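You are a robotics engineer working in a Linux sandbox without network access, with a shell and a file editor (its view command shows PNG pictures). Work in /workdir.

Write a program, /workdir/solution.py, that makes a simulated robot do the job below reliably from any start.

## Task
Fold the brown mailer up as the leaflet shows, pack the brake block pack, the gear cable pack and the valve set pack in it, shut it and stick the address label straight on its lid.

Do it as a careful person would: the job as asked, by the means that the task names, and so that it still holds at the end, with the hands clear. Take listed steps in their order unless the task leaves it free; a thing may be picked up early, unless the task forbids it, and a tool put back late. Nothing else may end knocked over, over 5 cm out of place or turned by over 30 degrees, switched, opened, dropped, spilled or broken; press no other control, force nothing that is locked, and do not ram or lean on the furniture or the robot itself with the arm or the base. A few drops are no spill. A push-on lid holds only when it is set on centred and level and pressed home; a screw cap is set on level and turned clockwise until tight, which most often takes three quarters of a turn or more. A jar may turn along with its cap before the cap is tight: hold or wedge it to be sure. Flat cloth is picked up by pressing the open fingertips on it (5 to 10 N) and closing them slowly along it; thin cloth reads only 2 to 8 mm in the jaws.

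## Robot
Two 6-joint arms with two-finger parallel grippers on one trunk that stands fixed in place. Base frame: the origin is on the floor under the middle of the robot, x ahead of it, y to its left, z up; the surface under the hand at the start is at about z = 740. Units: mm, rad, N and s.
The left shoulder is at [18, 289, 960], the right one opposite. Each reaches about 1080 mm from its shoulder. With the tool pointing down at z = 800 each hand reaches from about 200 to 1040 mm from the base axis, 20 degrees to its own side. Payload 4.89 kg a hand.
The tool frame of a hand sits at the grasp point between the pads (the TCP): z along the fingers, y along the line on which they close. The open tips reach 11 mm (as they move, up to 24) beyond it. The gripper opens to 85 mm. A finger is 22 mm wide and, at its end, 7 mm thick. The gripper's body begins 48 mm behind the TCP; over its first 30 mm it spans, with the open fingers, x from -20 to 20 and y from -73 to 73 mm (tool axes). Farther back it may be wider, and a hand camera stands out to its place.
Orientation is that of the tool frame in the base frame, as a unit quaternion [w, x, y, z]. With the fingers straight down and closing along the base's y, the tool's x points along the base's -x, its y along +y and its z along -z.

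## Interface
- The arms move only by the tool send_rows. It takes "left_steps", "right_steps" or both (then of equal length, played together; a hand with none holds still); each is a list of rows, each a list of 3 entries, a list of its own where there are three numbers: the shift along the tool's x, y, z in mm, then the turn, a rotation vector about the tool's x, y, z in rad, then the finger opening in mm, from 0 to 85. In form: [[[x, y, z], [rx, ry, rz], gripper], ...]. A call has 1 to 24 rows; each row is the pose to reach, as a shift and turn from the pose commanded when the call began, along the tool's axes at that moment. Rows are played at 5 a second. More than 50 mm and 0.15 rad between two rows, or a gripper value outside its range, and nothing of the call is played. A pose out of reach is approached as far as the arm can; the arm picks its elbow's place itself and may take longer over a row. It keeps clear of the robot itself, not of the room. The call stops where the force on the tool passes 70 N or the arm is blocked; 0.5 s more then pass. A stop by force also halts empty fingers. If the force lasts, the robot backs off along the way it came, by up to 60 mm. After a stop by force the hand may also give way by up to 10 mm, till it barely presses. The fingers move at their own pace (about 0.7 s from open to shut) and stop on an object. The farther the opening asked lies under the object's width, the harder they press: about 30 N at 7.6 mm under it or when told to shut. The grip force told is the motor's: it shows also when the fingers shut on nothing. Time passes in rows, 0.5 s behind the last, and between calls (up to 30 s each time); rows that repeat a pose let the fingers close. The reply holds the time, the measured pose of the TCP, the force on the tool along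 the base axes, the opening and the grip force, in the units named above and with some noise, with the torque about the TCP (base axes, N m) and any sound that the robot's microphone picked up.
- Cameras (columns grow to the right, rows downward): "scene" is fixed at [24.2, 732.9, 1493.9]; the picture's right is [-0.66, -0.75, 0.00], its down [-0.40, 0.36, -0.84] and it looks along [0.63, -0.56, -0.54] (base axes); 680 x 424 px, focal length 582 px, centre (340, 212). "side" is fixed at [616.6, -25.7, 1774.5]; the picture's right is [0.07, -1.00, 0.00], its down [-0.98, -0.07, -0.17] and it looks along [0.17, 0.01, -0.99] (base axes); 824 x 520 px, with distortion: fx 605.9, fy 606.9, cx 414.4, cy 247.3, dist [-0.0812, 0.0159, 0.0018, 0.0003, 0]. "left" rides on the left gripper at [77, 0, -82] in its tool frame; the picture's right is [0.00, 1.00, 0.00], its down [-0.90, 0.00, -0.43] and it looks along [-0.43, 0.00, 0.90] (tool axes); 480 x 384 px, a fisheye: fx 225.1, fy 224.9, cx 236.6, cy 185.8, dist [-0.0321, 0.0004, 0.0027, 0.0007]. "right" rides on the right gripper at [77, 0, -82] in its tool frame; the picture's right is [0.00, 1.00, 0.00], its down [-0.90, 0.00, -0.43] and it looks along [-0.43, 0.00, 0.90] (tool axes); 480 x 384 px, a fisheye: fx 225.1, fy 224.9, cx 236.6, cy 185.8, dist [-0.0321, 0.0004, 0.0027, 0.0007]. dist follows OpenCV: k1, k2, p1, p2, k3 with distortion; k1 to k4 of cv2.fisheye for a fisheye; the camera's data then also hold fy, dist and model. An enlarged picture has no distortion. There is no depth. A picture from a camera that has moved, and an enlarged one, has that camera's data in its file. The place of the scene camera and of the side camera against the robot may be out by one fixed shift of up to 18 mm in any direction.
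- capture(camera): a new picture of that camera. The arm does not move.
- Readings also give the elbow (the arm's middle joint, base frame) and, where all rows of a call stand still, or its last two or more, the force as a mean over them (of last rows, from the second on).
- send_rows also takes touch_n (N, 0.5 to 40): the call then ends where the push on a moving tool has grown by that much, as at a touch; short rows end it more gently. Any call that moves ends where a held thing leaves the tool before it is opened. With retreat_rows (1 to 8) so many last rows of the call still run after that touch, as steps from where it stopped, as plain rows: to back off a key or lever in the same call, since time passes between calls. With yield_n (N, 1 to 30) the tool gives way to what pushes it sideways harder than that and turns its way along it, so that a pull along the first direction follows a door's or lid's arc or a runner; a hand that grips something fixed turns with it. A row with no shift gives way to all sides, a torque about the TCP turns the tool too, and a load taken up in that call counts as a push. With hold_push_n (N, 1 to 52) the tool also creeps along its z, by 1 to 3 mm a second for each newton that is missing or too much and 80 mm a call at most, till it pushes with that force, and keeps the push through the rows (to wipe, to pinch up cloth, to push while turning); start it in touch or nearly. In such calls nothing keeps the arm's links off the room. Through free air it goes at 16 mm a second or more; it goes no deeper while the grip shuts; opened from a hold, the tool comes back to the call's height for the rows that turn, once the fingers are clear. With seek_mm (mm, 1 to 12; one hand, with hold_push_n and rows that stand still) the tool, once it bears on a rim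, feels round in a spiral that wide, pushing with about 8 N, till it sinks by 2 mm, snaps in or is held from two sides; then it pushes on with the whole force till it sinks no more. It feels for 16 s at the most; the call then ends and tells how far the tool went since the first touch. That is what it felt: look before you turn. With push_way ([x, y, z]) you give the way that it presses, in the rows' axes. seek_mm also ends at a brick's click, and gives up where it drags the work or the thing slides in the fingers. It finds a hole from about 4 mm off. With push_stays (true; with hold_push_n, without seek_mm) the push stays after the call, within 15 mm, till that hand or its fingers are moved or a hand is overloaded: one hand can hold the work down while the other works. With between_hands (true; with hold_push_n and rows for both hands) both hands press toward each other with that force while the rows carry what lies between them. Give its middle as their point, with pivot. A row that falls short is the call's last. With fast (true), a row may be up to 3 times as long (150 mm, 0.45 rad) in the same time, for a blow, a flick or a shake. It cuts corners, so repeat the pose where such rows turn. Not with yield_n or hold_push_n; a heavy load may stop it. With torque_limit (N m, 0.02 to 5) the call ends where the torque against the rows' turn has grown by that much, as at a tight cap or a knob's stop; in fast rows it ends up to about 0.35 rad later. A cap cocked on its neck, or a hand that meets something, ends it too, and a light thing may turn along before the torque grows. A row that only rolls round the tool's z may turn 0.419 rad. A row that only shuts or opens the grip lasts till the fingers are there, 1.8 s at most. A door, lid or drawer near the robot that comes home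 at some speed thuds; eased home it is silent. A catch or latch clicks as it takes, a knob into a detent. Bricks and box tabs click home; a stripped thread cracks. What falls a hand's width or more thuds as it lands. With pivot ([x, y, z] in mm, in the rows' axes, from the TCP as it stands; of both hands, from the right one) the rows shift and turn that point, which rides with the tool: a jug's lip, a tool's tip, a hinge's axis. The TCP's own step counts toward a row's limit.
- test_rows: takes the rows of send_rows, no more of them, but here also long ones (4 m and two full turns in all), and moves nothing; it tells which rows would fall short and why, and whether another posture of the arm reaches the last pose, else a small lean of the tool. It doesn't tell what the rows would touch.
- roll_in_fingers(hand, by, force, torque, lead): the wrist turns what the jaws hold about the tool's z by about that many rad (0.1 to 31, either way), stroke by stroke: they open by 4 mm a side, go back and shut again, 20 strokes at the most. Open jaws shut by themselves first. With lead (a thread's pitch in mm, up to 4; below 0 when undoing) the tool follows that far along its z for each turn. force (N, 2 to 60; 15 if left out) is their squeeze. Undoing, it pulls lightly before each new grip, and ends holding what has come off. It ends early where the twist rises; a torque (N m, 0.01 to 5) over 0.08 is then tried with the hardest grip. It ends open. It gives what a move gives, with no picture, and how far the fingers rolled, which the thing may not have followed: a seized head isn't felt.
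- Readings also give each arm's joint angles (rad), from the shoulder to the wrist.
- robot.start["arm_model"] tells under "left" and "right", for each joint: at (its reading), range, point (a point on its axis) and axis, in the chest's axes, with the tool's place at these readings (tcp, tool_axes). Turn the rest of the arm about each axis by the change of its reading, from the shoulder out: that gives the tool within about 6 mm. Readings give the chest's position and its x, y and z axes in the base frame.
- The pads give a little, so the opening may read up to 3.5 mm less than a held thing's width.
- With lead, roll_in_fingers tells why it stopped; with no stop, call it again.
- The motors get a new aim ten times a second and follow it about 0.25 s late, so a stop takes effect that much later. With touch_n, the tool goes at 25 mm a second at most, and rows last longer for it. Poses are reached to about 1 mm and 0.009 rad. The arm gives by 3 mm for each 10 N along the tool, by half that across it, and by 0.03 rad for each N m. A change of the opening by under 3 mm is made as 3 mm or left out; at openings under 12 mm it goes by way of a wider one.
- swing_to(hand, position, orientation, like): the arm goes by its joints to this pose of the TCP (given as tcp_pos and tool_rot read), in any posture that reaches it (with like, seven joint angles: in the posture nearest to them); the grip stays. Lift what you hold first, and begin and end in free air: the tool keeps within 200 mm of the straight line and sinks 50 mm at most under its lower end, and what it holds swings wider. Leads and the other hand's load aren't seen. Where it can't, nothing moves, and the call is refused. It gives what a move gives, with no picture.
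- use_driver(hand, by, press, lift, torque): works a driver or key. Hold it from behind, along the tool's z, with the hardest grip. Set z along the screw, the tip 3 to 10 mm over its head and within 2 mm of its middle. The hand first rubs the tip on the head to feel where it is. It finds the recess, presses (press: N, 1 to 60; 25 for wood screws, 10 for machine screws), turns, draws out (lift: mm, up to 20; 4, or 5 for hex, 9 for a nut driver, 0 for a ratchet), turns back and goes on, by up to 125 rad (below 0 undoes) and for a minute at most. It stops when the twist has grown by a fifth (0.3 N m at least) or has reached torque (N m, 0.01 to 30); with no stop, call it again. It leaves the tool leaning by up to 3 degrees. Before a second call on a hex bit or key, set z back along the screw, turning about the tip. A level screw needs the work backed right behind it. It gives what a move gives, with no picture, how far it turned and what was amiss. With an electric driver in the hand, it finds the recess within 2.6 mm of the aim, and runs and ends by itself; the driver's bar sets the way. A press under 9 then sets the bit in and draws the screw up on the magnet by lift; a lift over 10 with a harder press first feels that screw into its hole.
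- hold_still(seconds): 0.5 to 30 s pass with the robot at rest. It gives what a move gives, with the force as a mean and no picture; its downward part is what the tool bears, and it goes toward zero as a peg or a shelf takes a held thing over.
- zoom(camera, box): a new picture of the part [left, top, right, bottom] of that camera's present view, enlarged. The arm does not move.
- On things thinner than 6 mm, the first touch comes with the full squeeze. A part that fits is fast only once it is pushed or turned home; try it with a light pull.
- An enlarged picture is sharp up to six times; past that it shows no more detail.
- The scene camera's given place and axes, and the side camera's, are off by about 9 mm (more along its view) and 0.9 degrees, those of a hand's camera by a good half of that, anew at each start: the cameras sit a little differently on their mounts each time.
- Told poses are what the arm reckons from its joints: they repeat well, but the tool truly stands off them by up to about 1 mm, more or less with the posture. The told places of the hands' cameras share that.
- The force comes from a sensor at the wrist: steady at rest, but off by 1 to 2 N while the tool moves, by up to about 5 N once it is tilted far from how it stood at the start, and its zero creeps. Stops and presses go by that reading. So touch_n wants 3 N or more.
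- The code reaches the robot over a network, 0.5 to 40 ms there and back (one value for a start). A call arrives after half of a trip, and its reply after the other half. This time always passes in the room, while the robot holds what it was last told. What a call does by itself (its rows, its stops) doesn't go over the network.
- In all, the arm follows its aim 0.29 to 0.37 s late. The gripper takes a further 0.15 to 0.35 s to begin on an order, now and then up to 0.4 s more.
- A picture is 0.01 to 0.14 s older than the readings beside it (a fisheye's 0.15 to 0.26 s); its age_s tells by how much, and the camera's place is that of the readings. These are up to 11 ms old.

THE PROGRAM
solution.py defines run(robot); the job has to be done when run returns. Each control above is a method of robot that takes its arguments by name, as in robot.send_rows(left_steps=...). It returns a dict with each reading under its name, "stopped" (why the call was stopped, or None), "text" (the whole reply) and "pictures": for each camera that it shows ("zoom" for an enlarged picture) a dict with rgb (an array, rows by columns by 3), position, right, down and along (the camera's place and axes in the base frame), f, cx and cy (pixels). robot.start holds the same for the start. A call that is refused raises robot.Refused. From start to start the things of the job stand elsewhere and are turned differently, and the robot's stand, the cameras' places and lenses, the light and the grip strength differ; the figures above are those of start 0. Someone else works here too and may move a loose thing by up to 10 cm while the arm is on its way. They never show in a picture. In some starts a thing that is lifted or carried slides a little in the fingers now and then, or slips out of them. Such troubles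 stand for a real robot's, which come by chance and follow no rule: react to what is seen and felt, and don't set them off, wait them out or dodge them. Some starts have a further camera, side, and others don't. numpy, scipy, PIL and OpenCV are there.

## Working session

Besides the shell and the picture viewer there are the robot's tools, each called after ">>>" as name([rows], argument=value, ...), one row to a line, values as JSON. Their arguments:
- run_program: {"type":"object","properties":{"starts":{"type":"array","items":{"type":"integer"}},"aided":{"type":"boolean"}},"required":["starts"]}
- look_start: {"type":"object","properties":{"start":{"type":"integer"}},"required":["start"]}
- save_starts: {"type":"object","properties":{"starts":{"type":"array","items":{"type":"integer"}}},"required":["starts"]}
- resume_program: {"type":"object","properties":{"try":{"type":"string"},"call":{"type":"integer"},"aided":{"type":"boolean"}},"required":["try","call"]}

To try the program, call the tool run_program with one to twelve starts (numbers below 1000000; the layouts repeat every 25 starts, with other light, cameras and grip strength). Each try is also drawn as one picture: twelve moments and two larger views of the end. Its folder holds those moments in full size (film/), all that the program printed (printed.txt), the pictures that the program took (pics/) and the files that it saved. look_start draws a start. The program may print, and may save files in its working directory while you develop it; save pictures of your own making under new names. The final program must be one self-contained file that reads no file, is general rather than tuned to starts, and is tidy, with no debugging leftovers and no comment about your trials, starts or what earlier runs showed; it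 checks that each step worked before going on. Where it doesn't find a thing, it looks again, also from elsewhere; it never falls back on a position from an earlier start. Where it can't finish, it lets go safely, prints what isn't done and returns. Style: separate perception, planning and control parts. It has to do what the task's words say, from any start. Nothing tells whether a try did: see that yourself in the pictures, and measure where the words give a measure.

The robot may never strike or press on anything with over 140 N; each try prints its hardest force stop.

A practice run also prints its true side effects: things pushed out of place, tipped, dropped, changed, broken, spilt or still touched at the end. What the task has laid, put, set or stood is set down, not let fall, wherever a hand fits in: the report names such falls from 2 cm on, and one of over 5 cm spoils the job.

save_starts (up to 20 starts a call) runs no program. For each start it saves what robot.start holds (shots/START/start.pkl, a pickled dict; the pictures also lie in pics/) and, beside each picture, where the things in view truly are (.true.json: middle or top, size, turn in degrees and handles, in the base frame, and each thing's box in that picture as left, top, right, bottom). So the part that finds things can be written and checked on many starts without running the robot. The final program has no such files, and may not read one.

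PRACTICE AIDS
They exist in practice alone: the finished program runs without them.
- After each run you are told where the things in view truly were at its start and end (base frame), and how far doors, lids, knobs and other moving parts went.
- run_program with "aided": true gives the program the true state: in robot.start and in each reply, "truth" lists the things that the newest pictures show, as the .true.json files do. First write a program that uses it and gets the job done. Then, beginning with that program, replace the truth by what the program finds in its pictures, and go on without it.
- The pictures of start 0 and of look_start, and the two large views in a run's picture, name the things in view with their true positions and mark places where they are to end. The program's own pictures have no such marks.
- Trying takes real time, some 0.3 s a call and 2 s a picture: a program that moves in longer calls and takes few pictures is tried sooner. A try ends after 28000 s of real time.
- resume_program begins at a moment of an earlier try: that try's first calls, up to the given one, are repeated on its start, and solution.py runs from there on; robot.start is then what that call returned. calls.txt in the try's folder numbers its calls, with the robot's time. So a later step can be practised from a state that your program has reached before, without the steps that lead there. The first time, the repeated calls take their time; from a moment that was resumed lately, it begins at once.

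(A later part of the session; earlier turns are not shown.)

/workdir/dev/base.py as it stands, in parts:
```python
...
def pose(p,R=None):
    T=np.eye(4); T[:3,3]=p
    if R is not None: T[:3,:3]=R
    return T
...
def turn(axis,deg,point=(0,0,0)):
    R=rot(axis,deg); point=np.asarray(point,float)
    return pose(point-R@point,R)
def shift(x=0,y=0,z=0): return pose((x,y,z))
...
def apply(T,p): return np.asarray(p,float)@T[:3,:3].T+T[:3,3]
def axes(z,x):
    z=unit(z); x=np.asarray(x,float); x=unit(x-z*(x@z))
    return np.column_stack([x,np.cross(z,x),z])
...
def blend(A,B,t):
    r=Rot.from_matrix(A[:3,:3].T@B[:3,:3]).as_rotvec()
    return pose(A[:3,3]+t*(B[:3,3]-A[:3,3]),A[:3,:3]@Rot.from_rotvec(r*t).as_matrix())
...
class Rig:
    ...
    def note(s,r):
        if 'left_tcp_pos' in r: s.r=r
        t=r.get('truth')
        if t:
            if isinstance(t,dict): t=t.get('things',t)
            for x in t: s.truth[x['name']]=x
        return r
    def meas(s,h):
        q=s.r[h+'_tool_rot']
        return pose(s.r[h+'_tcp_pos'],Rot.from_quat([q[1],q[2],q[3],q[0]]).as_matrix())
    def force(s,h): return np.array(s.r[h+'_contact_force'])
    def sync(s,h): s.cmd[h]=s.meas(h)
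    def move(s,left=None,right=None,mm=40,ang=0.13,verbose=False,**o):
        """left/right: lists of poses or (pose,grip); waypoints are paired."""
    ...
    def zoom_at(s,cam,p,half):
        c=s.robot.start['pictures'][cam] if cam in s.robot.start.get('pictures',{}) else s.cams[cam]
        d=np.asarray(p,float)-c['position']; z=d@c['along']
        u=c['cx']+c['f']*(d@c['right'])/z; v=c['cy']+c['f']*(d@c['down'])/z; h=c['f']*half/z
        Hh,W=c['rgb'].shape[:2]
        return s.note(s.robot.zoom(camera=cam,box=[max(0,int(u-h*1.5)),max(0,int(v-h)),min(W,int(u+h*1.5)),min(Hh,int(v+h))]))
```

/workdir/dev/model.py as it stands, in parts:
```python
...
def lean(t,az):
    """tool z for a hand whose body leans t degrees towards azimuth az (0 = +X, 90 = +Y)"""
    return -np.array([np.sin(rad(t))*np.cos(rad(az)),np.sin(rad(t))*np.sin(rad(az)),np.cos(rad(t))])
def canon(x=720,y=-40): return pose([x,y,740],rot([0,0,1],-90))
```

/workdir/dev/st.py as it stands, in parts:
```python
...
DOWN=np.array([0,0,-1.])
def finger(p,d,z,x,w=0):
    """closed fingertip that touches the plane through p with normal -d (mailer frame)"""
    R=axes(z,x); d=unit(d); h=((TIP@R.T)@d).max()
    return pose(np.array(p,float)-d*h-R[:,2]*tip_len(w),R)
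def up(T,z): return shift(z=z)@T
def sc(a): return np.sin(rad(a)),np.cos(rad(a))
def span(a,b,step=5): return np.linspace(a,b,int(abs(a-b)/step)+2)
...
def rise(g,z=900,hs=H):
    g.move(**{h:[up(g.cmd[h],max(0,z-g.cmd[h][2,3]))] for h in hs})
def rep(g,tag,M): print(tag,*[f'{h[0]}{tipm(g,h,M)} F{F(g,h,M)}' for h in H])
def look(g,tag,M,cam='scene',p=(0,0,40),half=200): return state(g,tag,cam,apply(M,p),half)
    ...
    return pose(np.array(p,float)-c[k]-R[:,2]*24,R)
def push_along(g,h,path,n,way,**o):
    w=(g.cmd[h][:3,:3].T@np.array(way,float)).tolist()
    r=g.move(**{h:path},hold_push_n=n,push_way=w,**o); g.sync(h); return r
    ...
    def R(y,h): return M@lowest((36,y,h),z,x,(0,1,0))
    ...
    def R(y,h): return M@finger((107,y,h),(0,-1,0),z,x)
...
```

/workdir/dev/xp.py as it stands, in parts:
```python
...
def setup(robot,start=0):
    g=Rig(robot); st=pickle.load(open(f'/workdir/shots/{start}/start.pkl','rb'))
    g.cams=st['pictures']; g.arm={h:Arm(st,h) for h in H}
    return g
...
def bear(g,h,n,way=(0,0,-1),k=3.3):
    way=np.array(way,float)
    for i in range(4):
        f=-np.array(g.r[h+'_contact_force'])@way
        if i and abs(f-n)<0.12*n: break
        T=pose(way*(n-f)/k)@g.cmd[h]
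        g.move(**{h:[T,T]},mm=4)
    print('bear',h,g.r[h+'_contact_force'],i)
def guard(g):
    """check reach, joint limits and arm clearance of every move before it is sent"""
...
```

>>> run_program(starts=[0], aided=true)

```text
start 0: the program ran to its end; ended at 73 s after 45 calls; force stops 0; side effects: none; picture: runs/024_start0/film.png
truly, at the start (base frame, mm): brown mailer middle [746.0, -34.0, 741.0], turned -92.0 degrees; brake block pack middle [907.0, -231.0, 749.0], turned -174.0 degrees; brown mailer inside top [750.0, -35.0, 743.0], turned -92.0 degrees; gear cable pack middle [697.0, -347.0, 748.0], turned 96.0 degrees; valve set pack middle [807.0, -354.0, 748.0], turned -116.0 degrees; address label middle [879.0, 333.0, 800.0], turned -57.0 degrees; brown mailer left front ear middle [668.0, 82.0, 741.0], turned to -0.0 degrees (shut 90.0, open 0.0); brown mailer front wall middle [663.0, -32.0, 741.0], turned to 0.0 degrees (shut 90.0, open 0.0); brown mailer left outer wall middle [750.0, 89.0, 741.0], turned to -0.0 degrees (shut 90.0, open 0.0); brown mailer left wall top middle [751.0, 121.0, 741.0], turned to 0.0 degrees (shut 90.0, open 0.0); brown mailer left inner wall middle [752.0, 154.0, 741.0], turned to 0.0 degrees (shut 90.0, open 0.0); brown mailer left back ear middle [832.0, 77.0, 741.0], turned to 0.0 degrees (shut 90.0, open 0.0); brown mailer right front ear middle [660.0, -145.0, 741.0], turned to -0.0 degrees (shut 90.0, open 0.0); brown mailer back wall middle [830.0, -37.0, 741.0], turned to -0.0 degrees (shut 90.0, open 0.0); brown mailer right outer wall middle [742.0, -157.0, 741.0], turned to -0.0 degrees (shut 90.0, open 0.0); brown mailer right inner wall middle [740.0, -222.0, 741.0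], turned to 0.0 degrees (shut 90.0, open 0.0)
truly, at the end (base frame, mm): brown mailer middle [721.0, -33.0, 742.0], turned -92.0 degrees; brake block pack middle [907.0, -231.0, 749.0], turned -174.0 degrees; brown mailer inside top [725.0, -33.0, 743.0], turned -92.0 degrees; gear cable pack middle [697.0, -347.0, 748.0], turned 96.0 degrees; valve set pack middle [807.0, -354.0, 748.0], turned -116.0 degrees; address label middle [879.0, 333.0, 800.0], turned -57.0 degrees; brown mailer left outer wall middle [725.0, 90.0, 742.0], turned to 0.2 degrees (shut 90.0, open 0.0); brown mailer front wall middle [637.0, -30.0, 742.0], turned to 0.2 degrees (shut 90.0, open 0.0); brown mailer left front ear middle [642.0, 84.0, 742.0], turned to 0.3 degrees (shut 90.0, open 0.0); brown mailer left wall top middle [726.0, 123.0, 742.0], turned to -0.0 degrees (shut 90.0, open 0.0); brown mailer back wall middle [804.0, -36.0, 742.0], turned to 0.0 degrees (shut 90.0, open 0.0); brown mailer left back ear middle [807.0, 78.0, 742.0], turned to 0.3 degrees (shut 90.0, open 0.0); brown mailer right inner wall middle [714.0, -221.0, 742.0], turned to -0.0 degrees (shut 90.0, open 0.0); brown mailer right front ear middle [635.0, -144.0, 742.0], turned to 0.3 degrees (shut 90.0, open 0.0); brown mailer right wall top middle [715.0, -189.0, 742.0], turned to -0.0 degrees (shut 90.0, open 0.0); brown mailer left inner wall middle [727.0, 155.0, 742.0], turned to -0.0 degrees (shut 90.0, open 0.0)
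truly, parts that move: brown mailer left front ear turns from 90 (shut) to 0 (open) degrees: -0 at the start, -0 to 0.3 on the way, 0.3 at the end; brown mailer front wall turns from 90 (shut) to 0 (open) degrees: 0 at the start, 0 to 0.2 on the way, 0.2 at the end; brown mailer left outer wall turns from 90 (shut) to 0 (open) degrees: -0 at the start, -0 to 0.2 on the way, 0.2 at the end; brown mailer left wall top turns from 90 (shut) to 0 (open) degrees: 0 at the start, 0 to 0 on the way, -0 at the end; brown mailer left inner wall turns from 90 (shut) to 0 (open) degrees: 0 at the start, 0 to 0 on the way, -0 at the end; brown mailer left back ear turns from 90 (shut) to 0 (open) degrees: 0 at the start, 0 to 0.4 on the way, 0.3 at the end; brown mailer right front ear turns from 90 (shut) to 0 (open) degrees: -0 at the start, -0 to 0.3 on the way, 0.3 at the end; brown mailer back wall turns from 90 (shut) to 0 (open) degrees: -0 at the start, -0 to -0 on the way, 0 at the end
 [([746.0, -34.0, 741.0], -92.0, 0)] {}
[-0.   0.3  0.8]
bear right [-4.5, -1.9, 13.9] 3
drag 5 [ 0.6  5.4 11.4] [([744.0, -34.0], -92.0)]
drag 10 [ 0.4  4.7 11.2] [([739.0, -34.0], -92.0)]
drag 30 [0.3 4.4 8.3] [([720.0, -33.0], -92.0)]
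turn 10 [-0.3  0.7  8.5] [0.13, 0.08, -0.22] [([720.0, -33.0], -92.0)]
turn 20 [-0.8  0.4  8.1] [0.03, 0.15, -0.19] [([720.0, -33.0], -92.0)]
back [([720.0, -33.0], -92.0)]
   STOP: stopped in row 1 (right hand): the held thing left the tool; the commanded pose is now the measured one
 [([720.0, -33.0, 741.0], -92.0, 0)] {}
bear left [-9.5, 1.2, 26.8] 2
bear right [-0.3, -2.0, 6.1] 3
flat 3 [-3.1 -0.   5.8] [([720.0, -33.0], -92.0)]
flat 6 [-2.5  0.3  5.5] [([720.0, -33.0], -92.0)]
flat 12 [-3.3 -0.   5.3] [([720.0, -33.0], -92.0)]
flat 20 [-2.8  0.2  6.1] [([720.0, -33.0], -92.0)]
bear left [-9.2, 1.2, 26.8] 2
bear right [-0.4, 2.0, 6.2] 3
corner 3 [-2.3  0.6  3.2] [([720.0, -33.0], -92.0)]
corner 6 [-3.4  0.6  4.7] [([720.0, -33.0], -92.0)]
corner 12 [-3.5  0.1  5. ] [([720.0, -33.0], -92.0)]
corner 20 [-2.7  0.7  4.5] [([721.0, -33.0], -92.0)]
bear right [-1.3, 0.3, 8.1] 3
table 5 [ 4.1 -0.6  6.7]
table 12 [4.4 0.5 6.8]
table 20 [4.3 1.2 7.2]
```

```bash
cd /workdir
cat > solution.py <<'EOF'
import sys,os,time
sys.path.insert(0,'/workdir/dev')
from st import *
def run(robot):
    g=Rig(robot); g.cams=robot.start['pictures']; g.arm={h:Arm(robot.start,h) for h in H}; guard(g)
    def where(r): return [(t['centre'][:2],t['yaw']) for t in r['truth'] if t['name']=='brown mailer']
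    (c,yaw),=where(robot.start); M=pose([*c,740],rot([0,0,1],yaw)); print(c,yaw)
    def P(s,a=0,dx=0): return pose(apply(shift(x=dx)@M@turn((0,0,1),a),(s*145,0,3+24)),axes(DOWN,(-1,0,0)))
    g.move(left=[(up(P(-1),150),0),up(P(-1),2),up(P(-1),2)],right=[(up(P(1),150),0),up(P(1),2),up(P(1),2)]); f0={h:g.force(h) for h in H}
    mv=lambda S:g.move(left=[up(P(-1,*s),-4) for s in S],right=[up(P(1,*s),-4) for s in S],mm=10)
    mv([(0,0)]*2)
    for S in ([(0,0),(0,30)],[(a,30) for a in span(0,15,3)],[(a,30) for a in span(15,-15,3)]):
        r=mv(S); print(S[-1],where(r),[round(float(np.hypot(*f[:2])/f[2]),2) for f in (g.force(h)-f0[h] for h in H)],g.force('left')[2])
    rise(g)
EOF
```

```text
(no output)
```

>>> run_program(starts=[1,10,16,40], aided=true)

```text
start 1: the program ran to its end; ended at 14 s after 6 calls; force stops 0; side effects: none; picture: runs/025_start1/film.png
truly, at the start (base frame, mm): brown mailer middle [717.0, 28.0, 741.0], turned -91.0 degrees; brake block pack middle [856.0, -219.0, 749.0], turned -95.0 degrees; brown mailer inside top [721.0, 28.0, 743.0], turned -91.0 degrees; gear cable pack middle [743.0, -317.0, 748.0], turned 106.0 degrees; valve set pack middle [935.0, -322.0, 748.0], turned 75.0 degrees; address label middle [708.0, 331.0, 800.0], turned -59.0 degrees; brown mailer left front ear middle [637.0, 143.0, 741.0], turned to -0.0 degrees (shut 90.0, open 0.0); brown mailer left outer wall middle [719.0, 151.0, 741.0], turned to -0.0 degrees (shut 90.0, open 0.0); brown mailer left wall top middle [720.0, 184.0, 741.0], turned to 0.0 degrees (shut 90.0, open 0.0); brown mailer left inner wall middle [720.0, 216.0, 741.0], turned to 0.0 degrees (shut 90.0, open 0.0); brown mailer front wall middle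 [633.0, 30.0, 741.0], turned to 0.0 degrees (shut 90.0, open 0.0); brown mailer left back ear middle [801.0, 140.0, 741.0], turned to 0.0 degrees (shut 90.0, open 0.0); label stand middle [736.0, 347.0, 770.0], turned -59.0 degrees; brown mailer back wall middle [800.0, 27.0, 741.0], turned to -0.0 degrees (shut 90.0, open 0.0); brown mailer right inner wall middle [713.0, -160.0, 741.0], turned to 0.0 degrees (shut 90.0, open 0.0); brown mailer right front ear middle [632.0, -84.0, 741.0], turned to -0.0 degrees (shut 90.0, open 0.0)
truly, at the end (base frame, mm): brown mailer middle [745.0, 28.0, 742.0], turned -99.0 degrees; brake block pack middle [856.0, -219.0, 749.0], turned -95.0 degrees; brown mailer inside top [749.0, 28.0, 743.0], turned -99.0 degrees; gear cable pack middle [743.0, -317.0, 748.0], turned 106.0 degrees; valve set pack middle [935.0, -322.0, 748.0], turned 75.0 degrees; address label middle [708.0, 331.0, 800.0], turned -59.0 degrees; brown mailer right wall top middle [721.0, -126.0, 742.0], turned to 0.6 degrees (shut 90.0, open 0.0); brown mailer left wall top middle [770.0, 182.0, 742.0], turned to 0.5 degrees (shut 90.0, open 0.0); brown mailer right outer wall middle [726.0, -93.0, 742.0], turned to -0.0 degrees (shut 90.0, open 0.0); brown mailer left outer wall middle [765.0, 150.0, 742.0], turned to 0.0 degrees (shut 90.0, open 0.0); brown mailer right inner wall middle [716.0, -157.0, 742.0], turned to -0.0 degrees (shut 90.0, open 0.0); brown mailer left inner wall middle [775.0, 214.0, 742.0], turned to -0.0 degrees (shut 90.0, open 0.0); brown mailer left back ear middle [844.0, 128.0, 742.0], turned to 0.1 degrees (shut 90.0, open 0.0); brown mailer right front ear middle [647.0, -71.0, 742.0], turned to 0.0 degrees (shut 90.0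, open 0.0); brown mailer right back ear middle [809.0, -97.0, 742.0], turned to 0.1 degrees (shut 90.0, open 0.0); brown mailer left front ear middle [682.0, 153.0, 742.0], turned to 0.0 degrees (shut 90.0, open 0.0)
truly, parts that move: brown mailer left front ear turns from 90 (shut) to 0 (open) degrees: -0 at the start, -0 to -0 on the way, 0 at the end; brown mailer left outer wall turns from 90 (shut) to 0 (open) degrees: -0 at the start, -0 to -0 on the way, 0 at the end; brown mailer left wall top turns from 90 (shut) to 0 (open) degrees: 0 at the start, 0 to 0.5 on the way, 0.5 at the end; brown mailer left inner wall turns from 90 (shut) to 0 (open) degrees: 0 at the start, 0 to 0 on the way, -0 at the end; brown mailer front wall turns from 90 (shut) to 0 (open) degrees: 0 at the start, 0 to 0 on the way, 0 at the end; brown mailer left back ear turns from 90 (shut) to 0 (open) degrees: 0 at the start, 0 to 0.1 on the way, 0.1 at the end; brown mailer back wall turns from 90 (shut) to 0 (open) degrees: -0 at the start, -0 to -0 on the way, -0 at the end; brown mailer right inner wall turns from 90 (shut) to 0 (open) degrees: 0 at the start, 0 to 0 on the way, -0 at the end
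[717.0, 28.0] -91.0
(0, 30) [([740.0, 28.0], -91.0)] [0.42, 0.53] 7.7
(np.float64(15.0), 30) [([743.0, 27.0], -80.0)] [0.54, 0.61] 7.2
(np.float64(-15.0), 30) [([745.0, 28.0], -99.0)] [0.49, 0.41] 7.6

start 10: the program ran to its end; ended at 14 s after 6 calls; force stops 0; side effects: none; picture: runs/025_start10/film.png
truly, at the start (base frame, mm): brown mailer middle [730.0, -56.0, 741.0], turned -85.0 degrees; brake block pack middle [826.0, -310.0, 749.0], turned 62.0 degrees; brown mailer inside top [734.0, -56.0, 743.0], turned -85.0 degrees; gear cable pack middle [671.0, -332.0, 748.0], turned 121.0 degrees; valve set pack middle [762.0, -469.0, 748.0], turned -23.0 degrees; address label middle [905.0, 188.0, 800.0], turned -90.0 degrees; brown mailer left front ear middle [638.0, 50.0, 741.0], turned to -0.0 degrees (shut 90.0, open 0.0); brown mailer left inner wall middle [713.0, 131.0, 741.0], turned to 0.0 degrees (shut 90.0, open 0.0); brown mailer left wall top middle [716.0, 99.0, 741.0], turned to 0.0 degrees (shut 90.0, open 0.0); brown mailer left outer wall middle [719.0, 66.0, 741.0], turned to -0.0 degrees (shut 90.0, open 0.0); brown mailer right front ear middle [658.0, -177.0, 741.0], turned to -0.0 degrees (shut 90.0, open 0.0); brown mailer right inner wall middle [747.0, -244.0, 741.0], turned to 0.0 degrees (shut 90.0, open 0.0); brown mailer front wall middle [647.0, -64.0, 741.0], turned to 0.0 degrees (shut 90.0, open 0.0); brown mailer right wall top middle [744.0, -211.0, 741.0], turned to 0.0 degrees (shut 90.0, open 0.0); brown mailer right outer wall middle [741.0, -179.0, 741.0], turned to -0.0 degrees (shut 90.0, open 0.0); brown mailer left back ear middle [801.0, 64.0, 741.0], turned to 0.0 degrees (shut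 90.0, open 0.0)
truly, at the end (base frame, mm): brown mailer middle [756.0, -57.0, 742.0], turned -94.0 degrees; brake block pack middle [827.0, -312.0, 749.0], turned 60.0 degrees; brown mailer inside top [760.0, -58.0, 743.0], turned -94.0 degrees; gear cable pack middle [671.0, -332.0, 748.0], turned 121.0 degrees; valve set pack middle [762.0, -469.0, 748.0], turned -23.0 degrees; address label middle [905.0, 188.0, 800.0], turned -90.0 degrees; brown mailer right wall top middle [747.0, -213.0, 742.0], turned to 0.5 degrees (shut 90.0, open 0.0); brown mailer right outer wall middle [749.0, -180.0, 741.0], turned to -0.0 degrees (shut 90.0, open 0.0); brown mailer left wall top middle [766.0, 98.0, 742.0], turned to 0.6 degrees (shut 90.0, open 0.0); brown mailer left outer wall middle [764.0, 65.0, 741.0], turned to -0.0 degrees (shut 90.0, open 0.0); brown mailer right inner wall middle [745.0, -245.0, 742.0], turned to 0.1 degrees (shut 90.0, open 0.0); brown mailer left inner wall middle [768.0, 130.0, 742.0], turned to -0.0 degrees (shut 90.0, open 0.0); brown mailer left back ear middle [845.0, 51.0, 742.0], turned to 0.1 degrees (shut 90.0, open 0.0); brown mailer right front ear middle [667.0, -166.0, 742.0], turned to 0.0 degrees (shut 90.0, open 0.0); brown mailer right back ear middle [831.0, -176.0, 742.0], turned to 0.1 degrees (shut 90.0, open 0.0); brown mailer left front ear middle [682.0, 61.0, 742.0], turned to 0.1 degrees (shut 90.0, open 0.0)
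truly, parts that move: brown mailer left front ear turns from 90 (shut) to 0 (open) degrees: -0 at the start, -0 to 0.1 on the way, 0.1 at the end; brown mailer left inner wall turns from 90 (shut) to 0 (open) degrees: 0 at the start, 0 to 0 on the way, -0 at the end; brown mailer left wall top turns from 90 (shut) to 0 (open) degrees: 0 at the start, 0 to 0.6 on the way, 0.6 at the end; brown mailer left outer wall turns from 90 (shut) to 0 (open) degrees: -0 at the start, -0 to -0 on the way, -0 at the end; brown mailer right front ear turns from 90 (shut) to 0 (open) degrees: -0 at the start, -0 to -0 on the way, 0 at the end; brown mailer right inner wall turns from 90 (shut) to 0 (open) degrees: 0 at the start, 0 to 0.1 on the way, 0.1 at the end; brown mailer front wall turns from 90 (shut) to 0 (open) degrees: 0 at the start, 0 to 0 on the way, 0 at the end; brown mailer right wall top turns from 90 (shut) to 0 (open) degrees: 0 at the start, 0 to 0.6 on the way, 0.5 at the end
[730.0, -56.0] -85.0
(0, 30) [([754.0, -56.0], -84.0)] [0.38, 0.48] 8.1
(np.float64(15.0), 30) [([759.0, -56.0], -74.0)] [0.64, 0.52] 6.2
(np.float64(-15.0), 30) [([757.0, -57.0], -93.0)] [0.42, 0.63] 8.2

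start 16: the program ran to its end; ended at 13 s after 6 calls; force stops 0; side effects: none; picture: runs/025_start16/film.png
truly, at the start (base frame, mm): brown mailer middle [739.0, -6.0, 741.0], turned -90.0 degrees; brake block pack middle [760.0, -255.0, 749.0], turned 16.0 degrees; brown mailer inside top [743.0, -6.0, 743.0], turned -90.0 degrees; gear cable pack middle [895.0, -358.0, 748.0], turned 79.0 degrees; valve set pack middle [885.0, -227.0, 748.0], turned -135.0 degrees; address label middle [871.0, 358.0, 800.0], turned -109.0 degrees; brown mailer right inner wall middle [738.0, -194.0, 741.0], turned to 0.0 degrees (shut 90.0, open 0.0); brown mailer left front ear middle [658.0, 108.0, 741.0], turned to -0.0 degrees (shut 90.0, open 0.0); brown mailer right wall top middle [738.0, -162.0, 741.0], turned to 0.0 degrees (shut 90.0, open 0.0); brown mailer right front ear middle [656.0, -119.0, 741.0], turned to -0.0 degrees (shut 90.0, open 0.0); brown mailer right outer wall middle [738.0, -129.0, 741.0], turned to -0.0 degrees (shut 90.0, open 0.0); brown mailer left inner wall middle [741.0, 182.0, 741.0], turned to 0.0 degrees (shut 90.0, open 0.0); brown mailer left wall top middle [740.0, 150.0, 741.0], turned to 0.0 degrees (shut 90.0, open 0.0); brown mailer left outer wall middle [740.0, 117.0, 741.0], turned to -0.0 degrees (shut 90.0, open 0.0); brown mailer front wall middle [656.0, -5.0, 741.0], turned to 0.0 degrees (shut 90.0, open 0.0); brown mailer right back ear middle [820.0, -120.0, 741.0], turned to 0.0 degrees (shut 90.0, open 0.0)
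truly, at the end (base frame, mm): brown mailer middle [768.0, -7.0, 742.0], turned -99.0 degrees; brake block pack middle [756.0, -259.0, 749.0], turned 16.0 degrees; brown mailer inside top [772.0, -7.0, 743.0], turned -99.0 degrees; gear cable pack middle [895.0, -358.0, 748.0], turned 79.0 degrees; valve set pack middle [885.0, -227.0, 748.0], turned -135.0 degrees; address label middle [871.0, 358.0, 800.0], turned -109.0 degrees; brown mailer right wall top middle [743.0, -161.0, 742.0], turned to 0.4 degrees (shut 90.0, open 0.0); brown mailer right outer wall middle [749.0, -128.0, 742.0], turned to -0.0 degrees (shut 90.0, open 0.0); brown mailer left wall top middle [793.0, 147.0, 742.0], turned to 0.6 degrees (shut 90.0, open 0.0); brown mailer left outer wall middle [787.0, 115.0, 741.0], turned to -0.0 degrees (shut 90.0, open 0.0); brown mailer right inner wall middle [738.0, -193.0, 742.0], turned to -0.0 degrees (shut 90.0, open 0.0); brown mailer left inner wall middle [798.0, 179.0, 742.0], turned to -0.0 degrees (shut 90.0, open 0.0); brown mailer right front ear middle [669.0, -106.0, 742.0], turned to 0.1 degrees (shut 90.0, open 0.0); brown mailer left back ear middle [867.0, 93.0, 742.0], turned to 0.1 degrees (shut 90.0, open 0.0); brown mailer right back ear middle [831.0, -132.0, 742.0], turned to 0.1 degrees (shut 90.0, open 0.0); brown mailer left front ear middle [705.0, 118.0, 742.0], turned to 0.1 degrees (shut 90.0, open 0.0)
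truly, parts that move: brown mailer right inner wall turns from 90 (shut) to 0 (open) degrees: 0 at the start, 0 to 0 on the way, -0 at the end; brown mailer left front ear turns from 90 (shut) to 0 (open) degrees: -0 at the start, -0 to 0.1 on the way, 0.1 at the end; brown mailer right wall top turns from 90 (shut) to 0 (open) degrees: 0 at the start, 0 to 0.5 on the way, 0.4 at the end; brown mailer right front ear turns from 90 (shut) to 0 (open) degrees: -0 at the start, -0 to 0.1 on the way, 0.1 at the end; brown mailer right outer wall turns from 90 (shut) to 0 (open) degrees: -0 at the start, -0.1 to -0 on the way, -0 at the end; brown mailer left inner wall turns from 90 (shut) to 0 (open) degrees: 0 at the start, 0 to 0 on the way, -0 at the end; brown mailer left wall top turns from 90 (shut) to 0 (open) degrees: 0 at the start, 0 to 0.6 on the way, 0.6 at the end; brown mailer left outer wall turns from 90 (shut) to 0 (open) degrees: -0 at the start, -0 to -0 on the way, -0 at the end
[739.0, -6.0] -90.0
(0, 30) [([763.0, -6.0], -90.0)] [0.4, 0.54] 7.0
(np.float64(15.0), 30) [([770.0, -6.0], -80.0)] [0.57, 0.45] 5.3
(np.float64(-15.0), 30) [([768.0, -7.0], -99.0)] [0.47, 0.47] 7.2

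start 40: the program ran to its end; ended at 14 s after 6 calls; force stops 0; side effects: none; picture: runs/025_start40/film.png
truly, at the start (base frame, mm): brown mailer middle [755.0, -42.0, 741.0], turned -94.0 degrees; brake block pack middle [650.0, -278.0, 749.0], turned -14.0 degrees; brown mailer inside top [759.0, -42.0, 743.0], turned -94.0 degrees; gear cable pack middle [863.0, -274.0, 748.0], turned 5.0 degrees; valve set pack middle [729.0, -391.0, 748.0], turned -80.0 degrees; address label middle [680.0, 295.0, 800.0], turned -69.0 degrees; brown mailer left front ear middle [680.0, 77.0, 741.0], turned to -0.0 degrees (shut 90.0, open 0.0); label stand middle [710.0, 307.0, 770.0], turned -69.0 degrees; brown mailer front wall middle [671.0, -37.0, 741.0], turned to 0.0 degrees (shut 90.0, open 0.0); brown mailer left wall top middle [764.0, 114.0, 741.0], turned to 0.0 degrees (shut 90.0, open 0.0); brown mailer left inner wall middle [766.0, 146.0, 741.0], turned to 0.0 degrees (shut 90.0, open 0.0); brown mailer right inner wall middle [743.0, -230.0, 741.0], turned to 0.0 degrees (shut 90.0, open 0.0); brown mailer left outer wall middle [762.0, 81.0, 741.0], turned to -0.0 degrees (shut 90.0, open 0.0); brown mailer right wall top middle [745.0, -197.0, 741.0], turned to 0.0 degrees (shut 90.0, open 0.0); brown mailer right front ear middle [665.0, -150.0, 741.0], turned to -0.0 degrees (shut 90.0, open 0.0); brown mailer right outer wall middle [747.0, -165.0, 741.0], turned to -0.0 degrees (shut 90.0, open 0.0)
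truly, at the end (base frame, mm): brown mailer middle [783.0, -42.0, 742.0], turned -102.0 degrees; brake block pack middle [650.0, -278.0, 749.0], turned -14.0 degrees; brown mailer inside top [787.0, -43.0, 743.0], turned -102.0 degrees; gear cable pack middle [885.0, -277.0, 748.0], turned -10.0 degrees; valve set pack middle [729.0, -391.0, 748.0], turned -80.0 degrees; address label middle [680.0, 295.0, 800.0], turned -69.0 degrees; brown mailer right wall top middle [750.0, -195.0, 742.0], turned to 0.5 degrees (shut 90.0, open 0.0); brown mailer right outer wall middle [757.0, -163.0, 742.0], turned to -0.0 degrees (shut 90.0, open 0.0); brown mailer left wall top middle [816.0, 110.0, 742.0], turned to 0.6 degrees (shut 90.0, open 0.0); brown mailer left outer wall middle [809.0, 78.0, 741.0], turned to -0.0 degrees (shut 90.0, open 0.0); brown mailer right inner wall middle [743.0, -226.0, 742.0], turned to 0.1 degrees (shut 90.0, open 0.0); brown mailer left inner wall middle [823.0, 141.0, 742.0], turned to -0.0 degrees (shut 90.0, open 0.0); brown mailer left back ear middle [888.0, 51.0, 742.0], turned to 0.1 degrees (shut 90.0, open 0.0); brown mailer right front ear middle [678.0, -136.0, 742.0], turned to 0.0 degrees (shut 90.0, open 0.0); brown mailer right back ear middle [839.0, -171.0, 742.0], turned to 0.1 degrees (shut 90.0, open 0.0); brown mailer left front ear middle [727.0, 86.0, 742.0], turned to 0.0 degrees (shut 90.0, open 0.0)
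truly, parts that move: brown mailer left front ear turns from 90 (shut) to 0 (open) degrees: -0 at the start, -0 to -0 on the way, 0 at the end; brown mailer front wall turns from 90 (shut) to 0 (open) degrees: 0 at the start, 0 to 0 on the way, 0 at the end; brown mailer left wall top turns from 90 (shut) to 0 (open) degrees: 0 at the start, 0 to 0.6 on the way, 0.6 at the end; brown mailer left inner wall turns from 90 (shut) to 0 (open) degrees: 0 at the start, 0 to 0 on the way, -0 at the end; brown mailer right inner wall turns from 90 (shut) to 0 (open) degrees: 0 at the start, 0 to 0.1 on the way, 0.1 at the end; brown mailer left outer wall turns from 90 (shut) to 0 (open) degrees: -0 at the start, -0.1 to -0 on the way, -0 at the end; brown mailer right wall top turns from 90 (shut) to 0 (open) degrees: 0 at the start, 0 to 0.5 on the way, 0.5 at the end; brown mailer right front ear turns from 90 (shut) to 0 (open) degrees: -0 at the start, -0 to -0 on the way, 0 at the end
[755.0, -42.0] -94.0
(0, 30) [([778.0, -42.0], -93.0)] [0.48, 0.32] 8.2
(np.float64(15.0), 30) [([780.0, -42.0], -84.0)] [0.62, 0.42] 7.4
(np.float64(-15.0), 30) [([783.0, -42.0], -102.0)] [0.53, 0.58] 9.4
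```

```bash
cd /workdir; python - <<'EOF'
s=open('dev/st.py').read()
s=s[:s.index('def push_along')]+'''def truth(g,tag=None):
    """true frame and angles from the last reply"""
    t=g.truth['brown mailer']; M=pose([*t['centre'][:2],740],rot([0,0,1],t['yaw']))
    A={x['name'][13:]:x['now'] for x in g.r.get('truth',[]) if 'now' in x}
    if tag is not None: print(tag,t['centre'],t['yaw'],t['tilt'],{k:v for k,v in A.items() if abs(v)>0.9})
    return M
def settle(g):
    for h in H: g.sync(h)
def find_edge(g,y=-330):
    P=lambda x,z:pose((x,y,740+z+24),axes(DOWN,(-1,0,0)))
    g.move(right=[(P(520,80),0),P(520,-12)]); g.move(right=[P(720,-12)],touch_n=4,mm=10)
    x=g.meas('right')[0,3]+11; g.move(right=[P(x-30,-12),P(x-30,100)]); print('edge',x); return x
def drag(g,G):
    for i in range(5):
        M=truth(g,'drag'); d,a=gap(M,G)
        if d<4 and a<0.02: break
        def P(s,t): return pose(apply(blend(M,G,t),(s*150,20,3+24)),axes(DOWN,(-1,0,0)))
        g.move(left=[(up(P(-1,0),60),0),up(P(-1,0),2)],right=[(up(P(1,0),60),0),up(P(1,0),2)])
        S=[0,0]+list(np.linspace(0,1.2,6))
        g.move(left=[up(P(-1,t),-4) for t in S],right=[up(P(1,t),-4) for t in S],mm=12); rise(g,830)
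    return M
def front_wall(g,M):
    settle(g)
    L=M@finger((-15,30,3),DOWN,lean(40,180),(-1,0,0))
    def P(a,r=49,extra=0):
        t=np.interp(a,[45,120],[45,15]); z=lean(t,-90); R=axes(z,(0,-1,0)); s,c=sc(a); n=np.array([0,s,c]); hinge=np.array([38,-54,1.5]); u=np.array([0,-c,s])
        if a<90-t: return M@pose(hinge+58.8*u-1.5*n+(58.8-r)*z+11*R[:,0]-24*z,R)
        return M@finger(hinge+r*u+(extra-1.5)*n,n,z,(0,-1,0))
    S=pose(-22*M[:3,1])@P(-8)
    g.move(left=[(up(L,60),0),up(L,1)],right=[(up(S,130),0),up(S,60)]); g.move(right=[S,P(-8)],mm=15)
    bear(g,'left',20,k=2.5)
    g.move(right=[P(a) for a in span(-8,60)],mm=8); rep(g,60,M); truth(g,60)
    g.move(right=[P(a) for a in span(60,130)],mm=8); rep(g,130,M); truth(g,130)
    g.move(right=[P(a) for a in span(130,155)]+[P(155,extra=4.5)]*2,mm=8); rep(g,155,M); truth(g,155)
    g.move(right=[P(a) for a in span(155,75,10)]); rise(g)
    return truth(g,'front')
'''
open('dev/st.py','w').write(s)
EOF
cat > solution.py <<'EOF'
import sys,os,time
sys.path.insert(0,'/workdir/dev')
from st import *
def run(robot):
    g=guard(setup(robot))
    e=find_edge(g)
    M=drag(g,model.canon(e+72,-20))
    look(g,'',M,'side',p=(0,-40,0),half=100)
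    M=front_wall(g,M)
EOF
```

```text
(no output)
```

>>> run_program(starts=[0], aided=true)

```text
start 0: the program ran to its end; ended at 46 s after 20 calls; force stops 0; side effects: none; picture: runs/026_start0/film.png
truly, at the start (base frame, mm): brown mailer middle [746.0, -34.0, 741.0], turned -92.0 degrees; brake block pack middle [907.0, -231.0, 749.0], turned -174.0 degrees; brown mailer inside top [750.0, -35.0, 743.0], turned -92.0 degrees; gear cable pack middle [697.0, -347.0, 748.0], turned 96.0 degrees; valve set pack middle [807.0, -354.0, 748.0], turned -116.0 degrees; address label middle [879.0, 333.0, 800.0], turned -57.0 degrees; brown mailer left front ear middle [668.0, 82.0, 741.0], turned to -0.0 degrees (shut 90.0, open 0.0); brown mailer front wall middle [663.0, -32.0, 741.0], turned to 0.0 degrees (shut 90.0, open 0.0); brown mailer left outer wall middle [750.0, 89.0, 741.0], turned to -0.0 degrees (shut 90.0, open 0.0); brown mailer left wall top middle [751.0, 121.0, 741.0], turned to 0.0 degrees (shut 90.0, open 0.0); brown mailer left inner wall middle [752.0, 154.0, 741.0], turned to 0.0 degrees (shut 90.0, open 0.0); brown mailer left back ear middle [832.0, 77.0, 741.0], turned to 0.0 degrees (shut 90.0, open 0.0); brown mailer right front ear middle [660.0, -145.0, 741.0], turned to -0.0 degrees (shut 90.0, open 0.0); brown mailer back wall middle [830.0, -37.0, 741.0], turned to -0.0 degrees (shut 90.0, open 0.0); brown mailer right outer wall middle [742.0, -157.0, 741.0], turned to -0.0 degrees (shut 90.0, open 0.0); brown mailer right inner wall middle [740.0, -222.0, 741.0], turned to 0.0 degrees (shut 90.0, open 0.0)
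truly, at the end (base frame, mm): brown mailer middle [665.0, -19.0, 742.0], turned -89.0 degrees; brake block pack middle [907.0, -231.0, 749.0], turned -174.0 degrees; brown mailer inside top [669.0, -19.0, 743.0], turned -89.0 degrees; gear cable pack middle [697.0, -347.0, 748.0], turned 96.0 degrees; valve set pack middle [807.0, -354.0, 748.0], turned -116.0 degrees; address label middle [879.0, 333.0, 800.0], turned -57.0 degrees; brown mailer front wall middle [606.0, -20.0, 770.0], turned to 79.5 degrees (shut 90.0, open 0.0); brown mailer right front ear middle [599.0, -133.0, 768.0], turned to -21.3 degrees (shut 90.0, open 0.0); brown mailer back wall middle [749.0, -18.0, 742.0], turned to 0.0 degrees (shut 90.0, open 0.0); brown mailer left front ear middle [596.0, 92.0, 768.0], turned to -21.3 degrees (shut 90.0, open 0.0); brown mailer left outer wall middle [663.0, 104.0, 742.0], turned to 0.1 degrees (shut 90.0, open 0.0); brown mailer left back ear middle [745.0, 96.0, 742.0], turned to 0.1 degrees (shut 90.0, open 0.0); brown mailer left wall top middle [663.0, 136.0, 742.0], turned to 0.6 degrees (shut 90.0, open 0.0); brown mailer right outer wall middle [667.0, -142.0, 742.0], turned to 0.0 degrees (shut 90.0, open 0.0); brown mailer lid middle [831.0, -17.0, 742.0], turned to -0.0 degrees (shut 90.0, open 0.0); brown mailer right wall top middle [668.0, -175.0, 742.0], turned to 0.6 degrees (shut 90.0, open 0.0)
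truly, parts that move: brown mailer left front ear turns from 90 (shut) to 0 (open) degrees: -0 at the start, -39.2 to 0.1 on the way, -21.3 at the end; brown mailer front wall turns from 90 (shut) to 0 (open) degrees: 0 at the start, 0 to 150.5 on the way, 79.5 at the end; brown mailer left outer wall turns from 90 (shut) to 0 (open) degrees: -0 at the start, -0.1 to 0.5 on the way, 0.1 at the end; brown mailer left wall top turns from 90 (shut) to 0 (open) degrees: 0 at the start, 0 to 0.7 on the way, 0.6 at the end; brown mailer left inner wall turns from 90 (shut) to 0 (open) degrees: 0 at the start, 0 to 0 on the way, -0 at the end; brown mailer left back ear turns from 90 (shut) to 0 (open) degrees: 0 at the start, 0 to 0.1 on the way, 0.1 at the end; brown mailer right front ear turns from 90 (shut) to 0 (open) degrees: -0 at the start, -39.2 to -0 on the way, -21.3 at the end; brown mailer back wall turns from 90 (shut) to 0 (open) degrees: -0 at the start, -0 to 1.9 on the way, 0 at the end
edge 590.1
drag [746.0, -34.0, 741.0] -92.0 0 {}
drag [670.0, -17.0, 742.0] -92.0 0 {}
drag [663.0, -19.0, 742.0] -90.0 0 {}
 [([663.0, -19.0, 742.0], -90.0, 0)] {'left wall top': 0.7, 'right wall top': 0.6}
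bear left [-5.8, 0.8, 19.4] 3
60 l[-14.9  32.1  10. ] F[-0.4 -2.  20.8] r[ 38.3 -91.5  37.4] F[ 0.1 -2.1 -2.4]
60 [665.0, -20.0, 743.0] -90.0 2 {'front wall': 51.1, 'back wall': 1.9}
130 l[-14.6  32.    9.3] F[-0.  -1.1 19.4] r[ 37.5 -29.8  45.7] F[-0.1 -2.8  1.1]
130 [665.0, -20.0, 741.0] -89.0 0 {'front wall': 125.5}
155 l[-14.7  32.6   9.3] F[ 0.4  0.7 18.7] r[ 37.5 -11.6  27.5] F[ 0.3 -8.  12.6]
155 [666.0, -20.0, 741.0] -89.0 0 {'front wall': 150.5, 'right front ear': -39.2, 'left front ear': -39.2}
front [665.0, -19.0, 742.0] -89.0 0 {'front wall': 79.5, 'right front ear': -21.3, 'left front ear': -21.3}
```

```bash
cd /workdir; tail -4 runs/026_start0/calls.txt | cut -c1-150; cat > solution.py <<'EOF'
import sys,os,time
sys.path.insert(0,'/workdir/dev')
from st import *
def run(robot):
    g=guard(setup(robot)); M=truth(g,'start')
    L=M@finger((-15,30,3),DOWN,lean(40,180),(-1,0,0))
    def P(a,r=49,extra=0):
        z=lean(15,-90); s,c=sc(a); n=np.array([0,s,c]); hinge=np.array([38,-54,1.5]); u=np.array([0,-c,s])
        return M@finger(hinge+r*u+(extra-1.5)*n,n,z,(0,-1,0))
    g.move(left=[up(L,60),up(L,1)],right=[up(P(65),60),P(65)]); bear(g,'left',20,k=2.5); truth(g,'now')
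    for ex,dw in ((4.5,0),(4.5,3),(4.5,15),(9,0),(9,3),(9,15)):
        g.move(right=[P(a) for a in span(70,155)]+[P(155,extra=ex)]*2,mm=8); truth(g,(ex,dw)); rep(g,'',M)
        if dw: g.note(robot.hold_still(seconds=dw)); truth(g,'  dwelt')
        g.move(right=[P(a) for a in span(155,70,10)]); truth(g,'  rest'); g.note(robot.hold_still(seconds=5)); truth(g,'  5 s')
    rise(g)
EOF
```

```text
17 38.5 s send_rows
18 41.3 s send_rows
19 44.4 s send_rows
20 46.0 s send_rows
```

>>> resume_program(try="026_start0", call=20, aided=true)

```text
start 0: the program ran to its end; ended at 178 s after 26 calls; force stops 0; side effects: none; picture: runs/027_start0/film.png
truly, at the start (base frame, mm): brown mailer middle [746.0, -34.0, 741.0], turned -92.0 degrees; brake block pack middle [907.0, -231.0, 749.0], turned -174.0 degrees; brown mailer inside top [750.0, -35.0, 743.0], turned -92.0 degrees; gear cable pack middle [697.0, -347.0, 748.0], turned 96.0 degrees; valve set pack middle [807.0, -354.0, 748.0], turned -116.0 degrees; address label middle [879.0, 333.0, 800.0], turned -57.0 degrees; brown mailer left front ear middle [668.0, 82.0, 741.0], turned to -0.0 degrees (shut 90.0, open 0.0); brown mailer front wall middle [663.0, -32.0, 741.0], turned to 0.0 degrees (shut 90.0, open 0.0); brown mailer left outer wall middle [750.0, 89.0, 741.0], turned to -0.0 degrees (shut 90.0, open 0.0); brown mailer left wall top middle [751.0, 121.0, 741.0], turned to 0.0 degrees (shut 90.0, open 0.0); brown mailer left inner wall middle [752.0, 154.0, 741.0], turned to 0.0 degrees (shut 90.0, open 0.0); brown mailer left back ear middle [832.0, 77.0, 741.0], turned to 0.0 degrees (shut 90.0, open 0.0); brown mailer right front ear middle [660.0, -145.0, 741.0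], turned to -0.0 degrees (shut 90.0, open 0.0); brown mailer back wall middle [830.0, -37.0, 741.0], turned to -0.0 degrees (shut 90.0, open 0.0); brown mailer right outer wall middle [742.0, -157.0, 741.0], turned to -0.0 degrees (shut 90.0, open 0.0); brown mailer right inner wall middle [740.0, -222.0, 741.0], turned to 0.0 degrees (shut 90.0, open 0.0)
truly, at the end (base frame, mm): brown mailer middle [667.0, -19.0, 742.0], turned -89.0 degrees; brake block pack middle [907.0, -231.0, 749.0], turned -174.0 degrees; brown mailer inside top [671.0, -19.0, 743.0], turned -89.0 degrees; gear cable pack middle [697.0, -347.0, 748.0], turned 96.0 degrees; valve set pack middle [807.0, -354.0, 748.0], turned -116.0 degrees; address label middle [879.0, 333.0, 800.0], turned -57.0 degrees; brown mailer front wall middle [615.0, -20.0, 771.0], turned to 95.2 degrees (shut 90.0, open 0.0); brown mailer right front ear middle [602.0, -129.0, 771.0], turned to -40.8 degrees (shut 90.0, open 0.0); brown mailer back wall middle [750.0, -17.0, 742.0], turned to 0.0 degrees (shut 90.0, open 0.0); brown mailer left front ear middle [598.0, 87.0, 771.0], turned to -40.8 degrees (shut 90.0, open 0.0); brown mailer left outer wall middle [664.0, 104.0, 742.0], turned to 0.1 degrees (shut 90.0, open 0.0); brown mailer left back ear middle [746.0, 96.0, 742.0], turned to 0.1 degrees (shut 90.0, open 0.0); brown mailer right outer wall middle [670.0, -142.0, 742.0], turned to 0.0 degrees (shut 90.0, open 0.0); brown mailer left wall top middle [663.0, 137.0, 742.0], turned to 0.6 degrees (shut 90.0, open 0.0); brown mailer lid middle [832.0, -16.0, 742.0], turned to -0.0 degrees (shut 90.0, open 0.0); brown mailer right wall top middle [670.0, -175.0, 742.0], turned to 0.5 degrees (shut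 90.0, open 0.0)
truly, parts that move: brown mailer left front ear turns from 90 (shut) to 0 (open) degrees: -0 at the start, -71.7 to 0.1 on the way, -40.8 at the end; brown mailer front wall turns from 90 (shut) to 0 (open) degrees: 0 at the start, 0 to 158.9 on the way, 95.2 at the end; brown mailer left outer wall turns from 90 (shut) to 0 (open) degrees: -0 at the start, -0.1 to 0.5 on the way, 0.1 at the end; brown mailer left wall top turns from 90 (shut) to 0 (open) degrees: 0 at the start, 0 to 0.7 on the way, 0.6 at the end; brown mailer left inner wall turns from 90 (shut) to 0 (open) degrees: 0 at the start, 0 to 0 on the way, -0 at the end; brown mailer left back ear turns from 90 (shut) to 0 (open) degrees: 0 at the start, 0 to 0.1 on the way, 0.1 at the end; brown mailer right front ear turns from 90 (shut) to 0 (open) degrees: -0 at the start, -71.7 to -0 on the way, -40.8 at the end; brown mailer back wall turns from 90 (shut) to 0 (open) degrees: -0 at the start, -0 to 1.9 on the way, 0 at the end
.5, 'left front ear': -26.5}
(4.5, 3) [666.0, -20.0, 741.0] -89.0 0 {'front wall': 154.5, 'right front ear': -56.6, 'left front ear': -56.6}
 l[-14.7  31.1   9.4] F[-1.2 -3.5 18.3] r[ 37.7 -10.8  24.8] F[ 1.4 -3.8  6.6]
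  dwelt [666.0, -20.0, 741.0] -89.0 0 {'front wall': 155.0, 'right front ear': -58.8, 'left front ear': -58.8}
  rest [666.0, -20.0, 741.0] -89.0 0 {'front wall': 91.2, 'right front ear': -31.0, 'left front ear': -31.0}
  5 s [666.0, -20.0, 741.0] -89.0 0 {'front wall': 91.2, 'right front ear': -31.0, 'left front ear': -31.0}
(4.5, 15) [666.0, -20.0, 741.0] -89.0 0 {'front wall': 155.1, 'right front ear': -58.9, 'left front ear': -58.9}
 l[-14.6  31.3   9.4] F[-1.3 -3.  17.8] r[ 38.  -10.4  24. ] F[ 2.1 -3.4  5.9]
  dwelt [667.0, -20.0, 741.0] -89.0 0 {'front wall': 155.5, 'right front ear': -60.6, 'left front ear': -60.6}
  rest [667.0, -20.0, 741.0] -89.0 0 {'front wall': 93.1, 'right front ear': -33.8, 'left front ear': -33.8}
  5 s [667.0, -20.0, 741.0] -89.0 0 {'front wall': 93.1, 'right front ear': -33.8, 'left front ear': -33.8}
(9, 0) [667.0, -20.0, 741.0] -89.0 0 {'front wall': 158.9, 'right front ear': -71.0, 'left front ear': -71.0}
 l[-14.6  31.6   9.4] F[-1.4 -1.5 17.6] r[38.1 -8.6 20.2] F[ 1.6 -5.   7.2]
  rest [667.0, -20.0, 741.0] -89.0 0 {'front wall': 93.9, 'right front ear': -36.6, 'left front ear': -36.6}
  5 s [667.0, -20.0, 741.0] -89.0 0 {'front wall': 93.9, 'right front ear': -36.6, 'left front ear': -36.6}
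(9, 3) [667.0, -20.0, 741.0] -89.0 0 {'front wall': 158.7, 'right front ear': -70.7, 'left front ear': -70.7}
 l[-14.5  31.9   9.4] F[-1.4 -1.4 17.5] r[37.8 -8.7 20.7] F[ 1.7 -4.4  6.6]
  dwelt [667.0, -20.0, 741.0] -89.0 0 {'front wall': 158.8, 'right front ear': -71.2, 'left front ear': -71.2}
  rest [667.0, -20.0, 741.0] -89.0 0 {'front wall': 94.8, 'right front ear': -39.5, 'left front ear': -39.5}
  5 s [667.0, -20.0, 741.0] -89.0 0 {'front wall': 94.8, 'right front ear': -39.5, 'left front ear': -39.5}
(9, 15) [667.0, -20.0, 741.0] -89.0 0 {'front wall': 158.9, 'right front ear': -71.3, 'left front ear': -71.3}
 l[-14.5  32.    9.4] F[-1.4 -0.9 17.9] r[38.1 -9.  20.2] F[ 1.9 -4.1  7.1]
  dwelt [667.0, -20.0, 741.0] -89.0 0 {'front wall': 158.9, 'right front ear': -71.7, 'left front ear': -71.7}
  rest [667.0, -20.0, 741.0] -89.0 0 {'front wall': 95.2, 'right front ear': -40.8, 'left front ear': -40.8}
  5 s [667.0, -20.0, 741.0] -89.0 0 {'front wall': 95.2, 'right front ear': -40.8, 'left front ear': -40.8}
```

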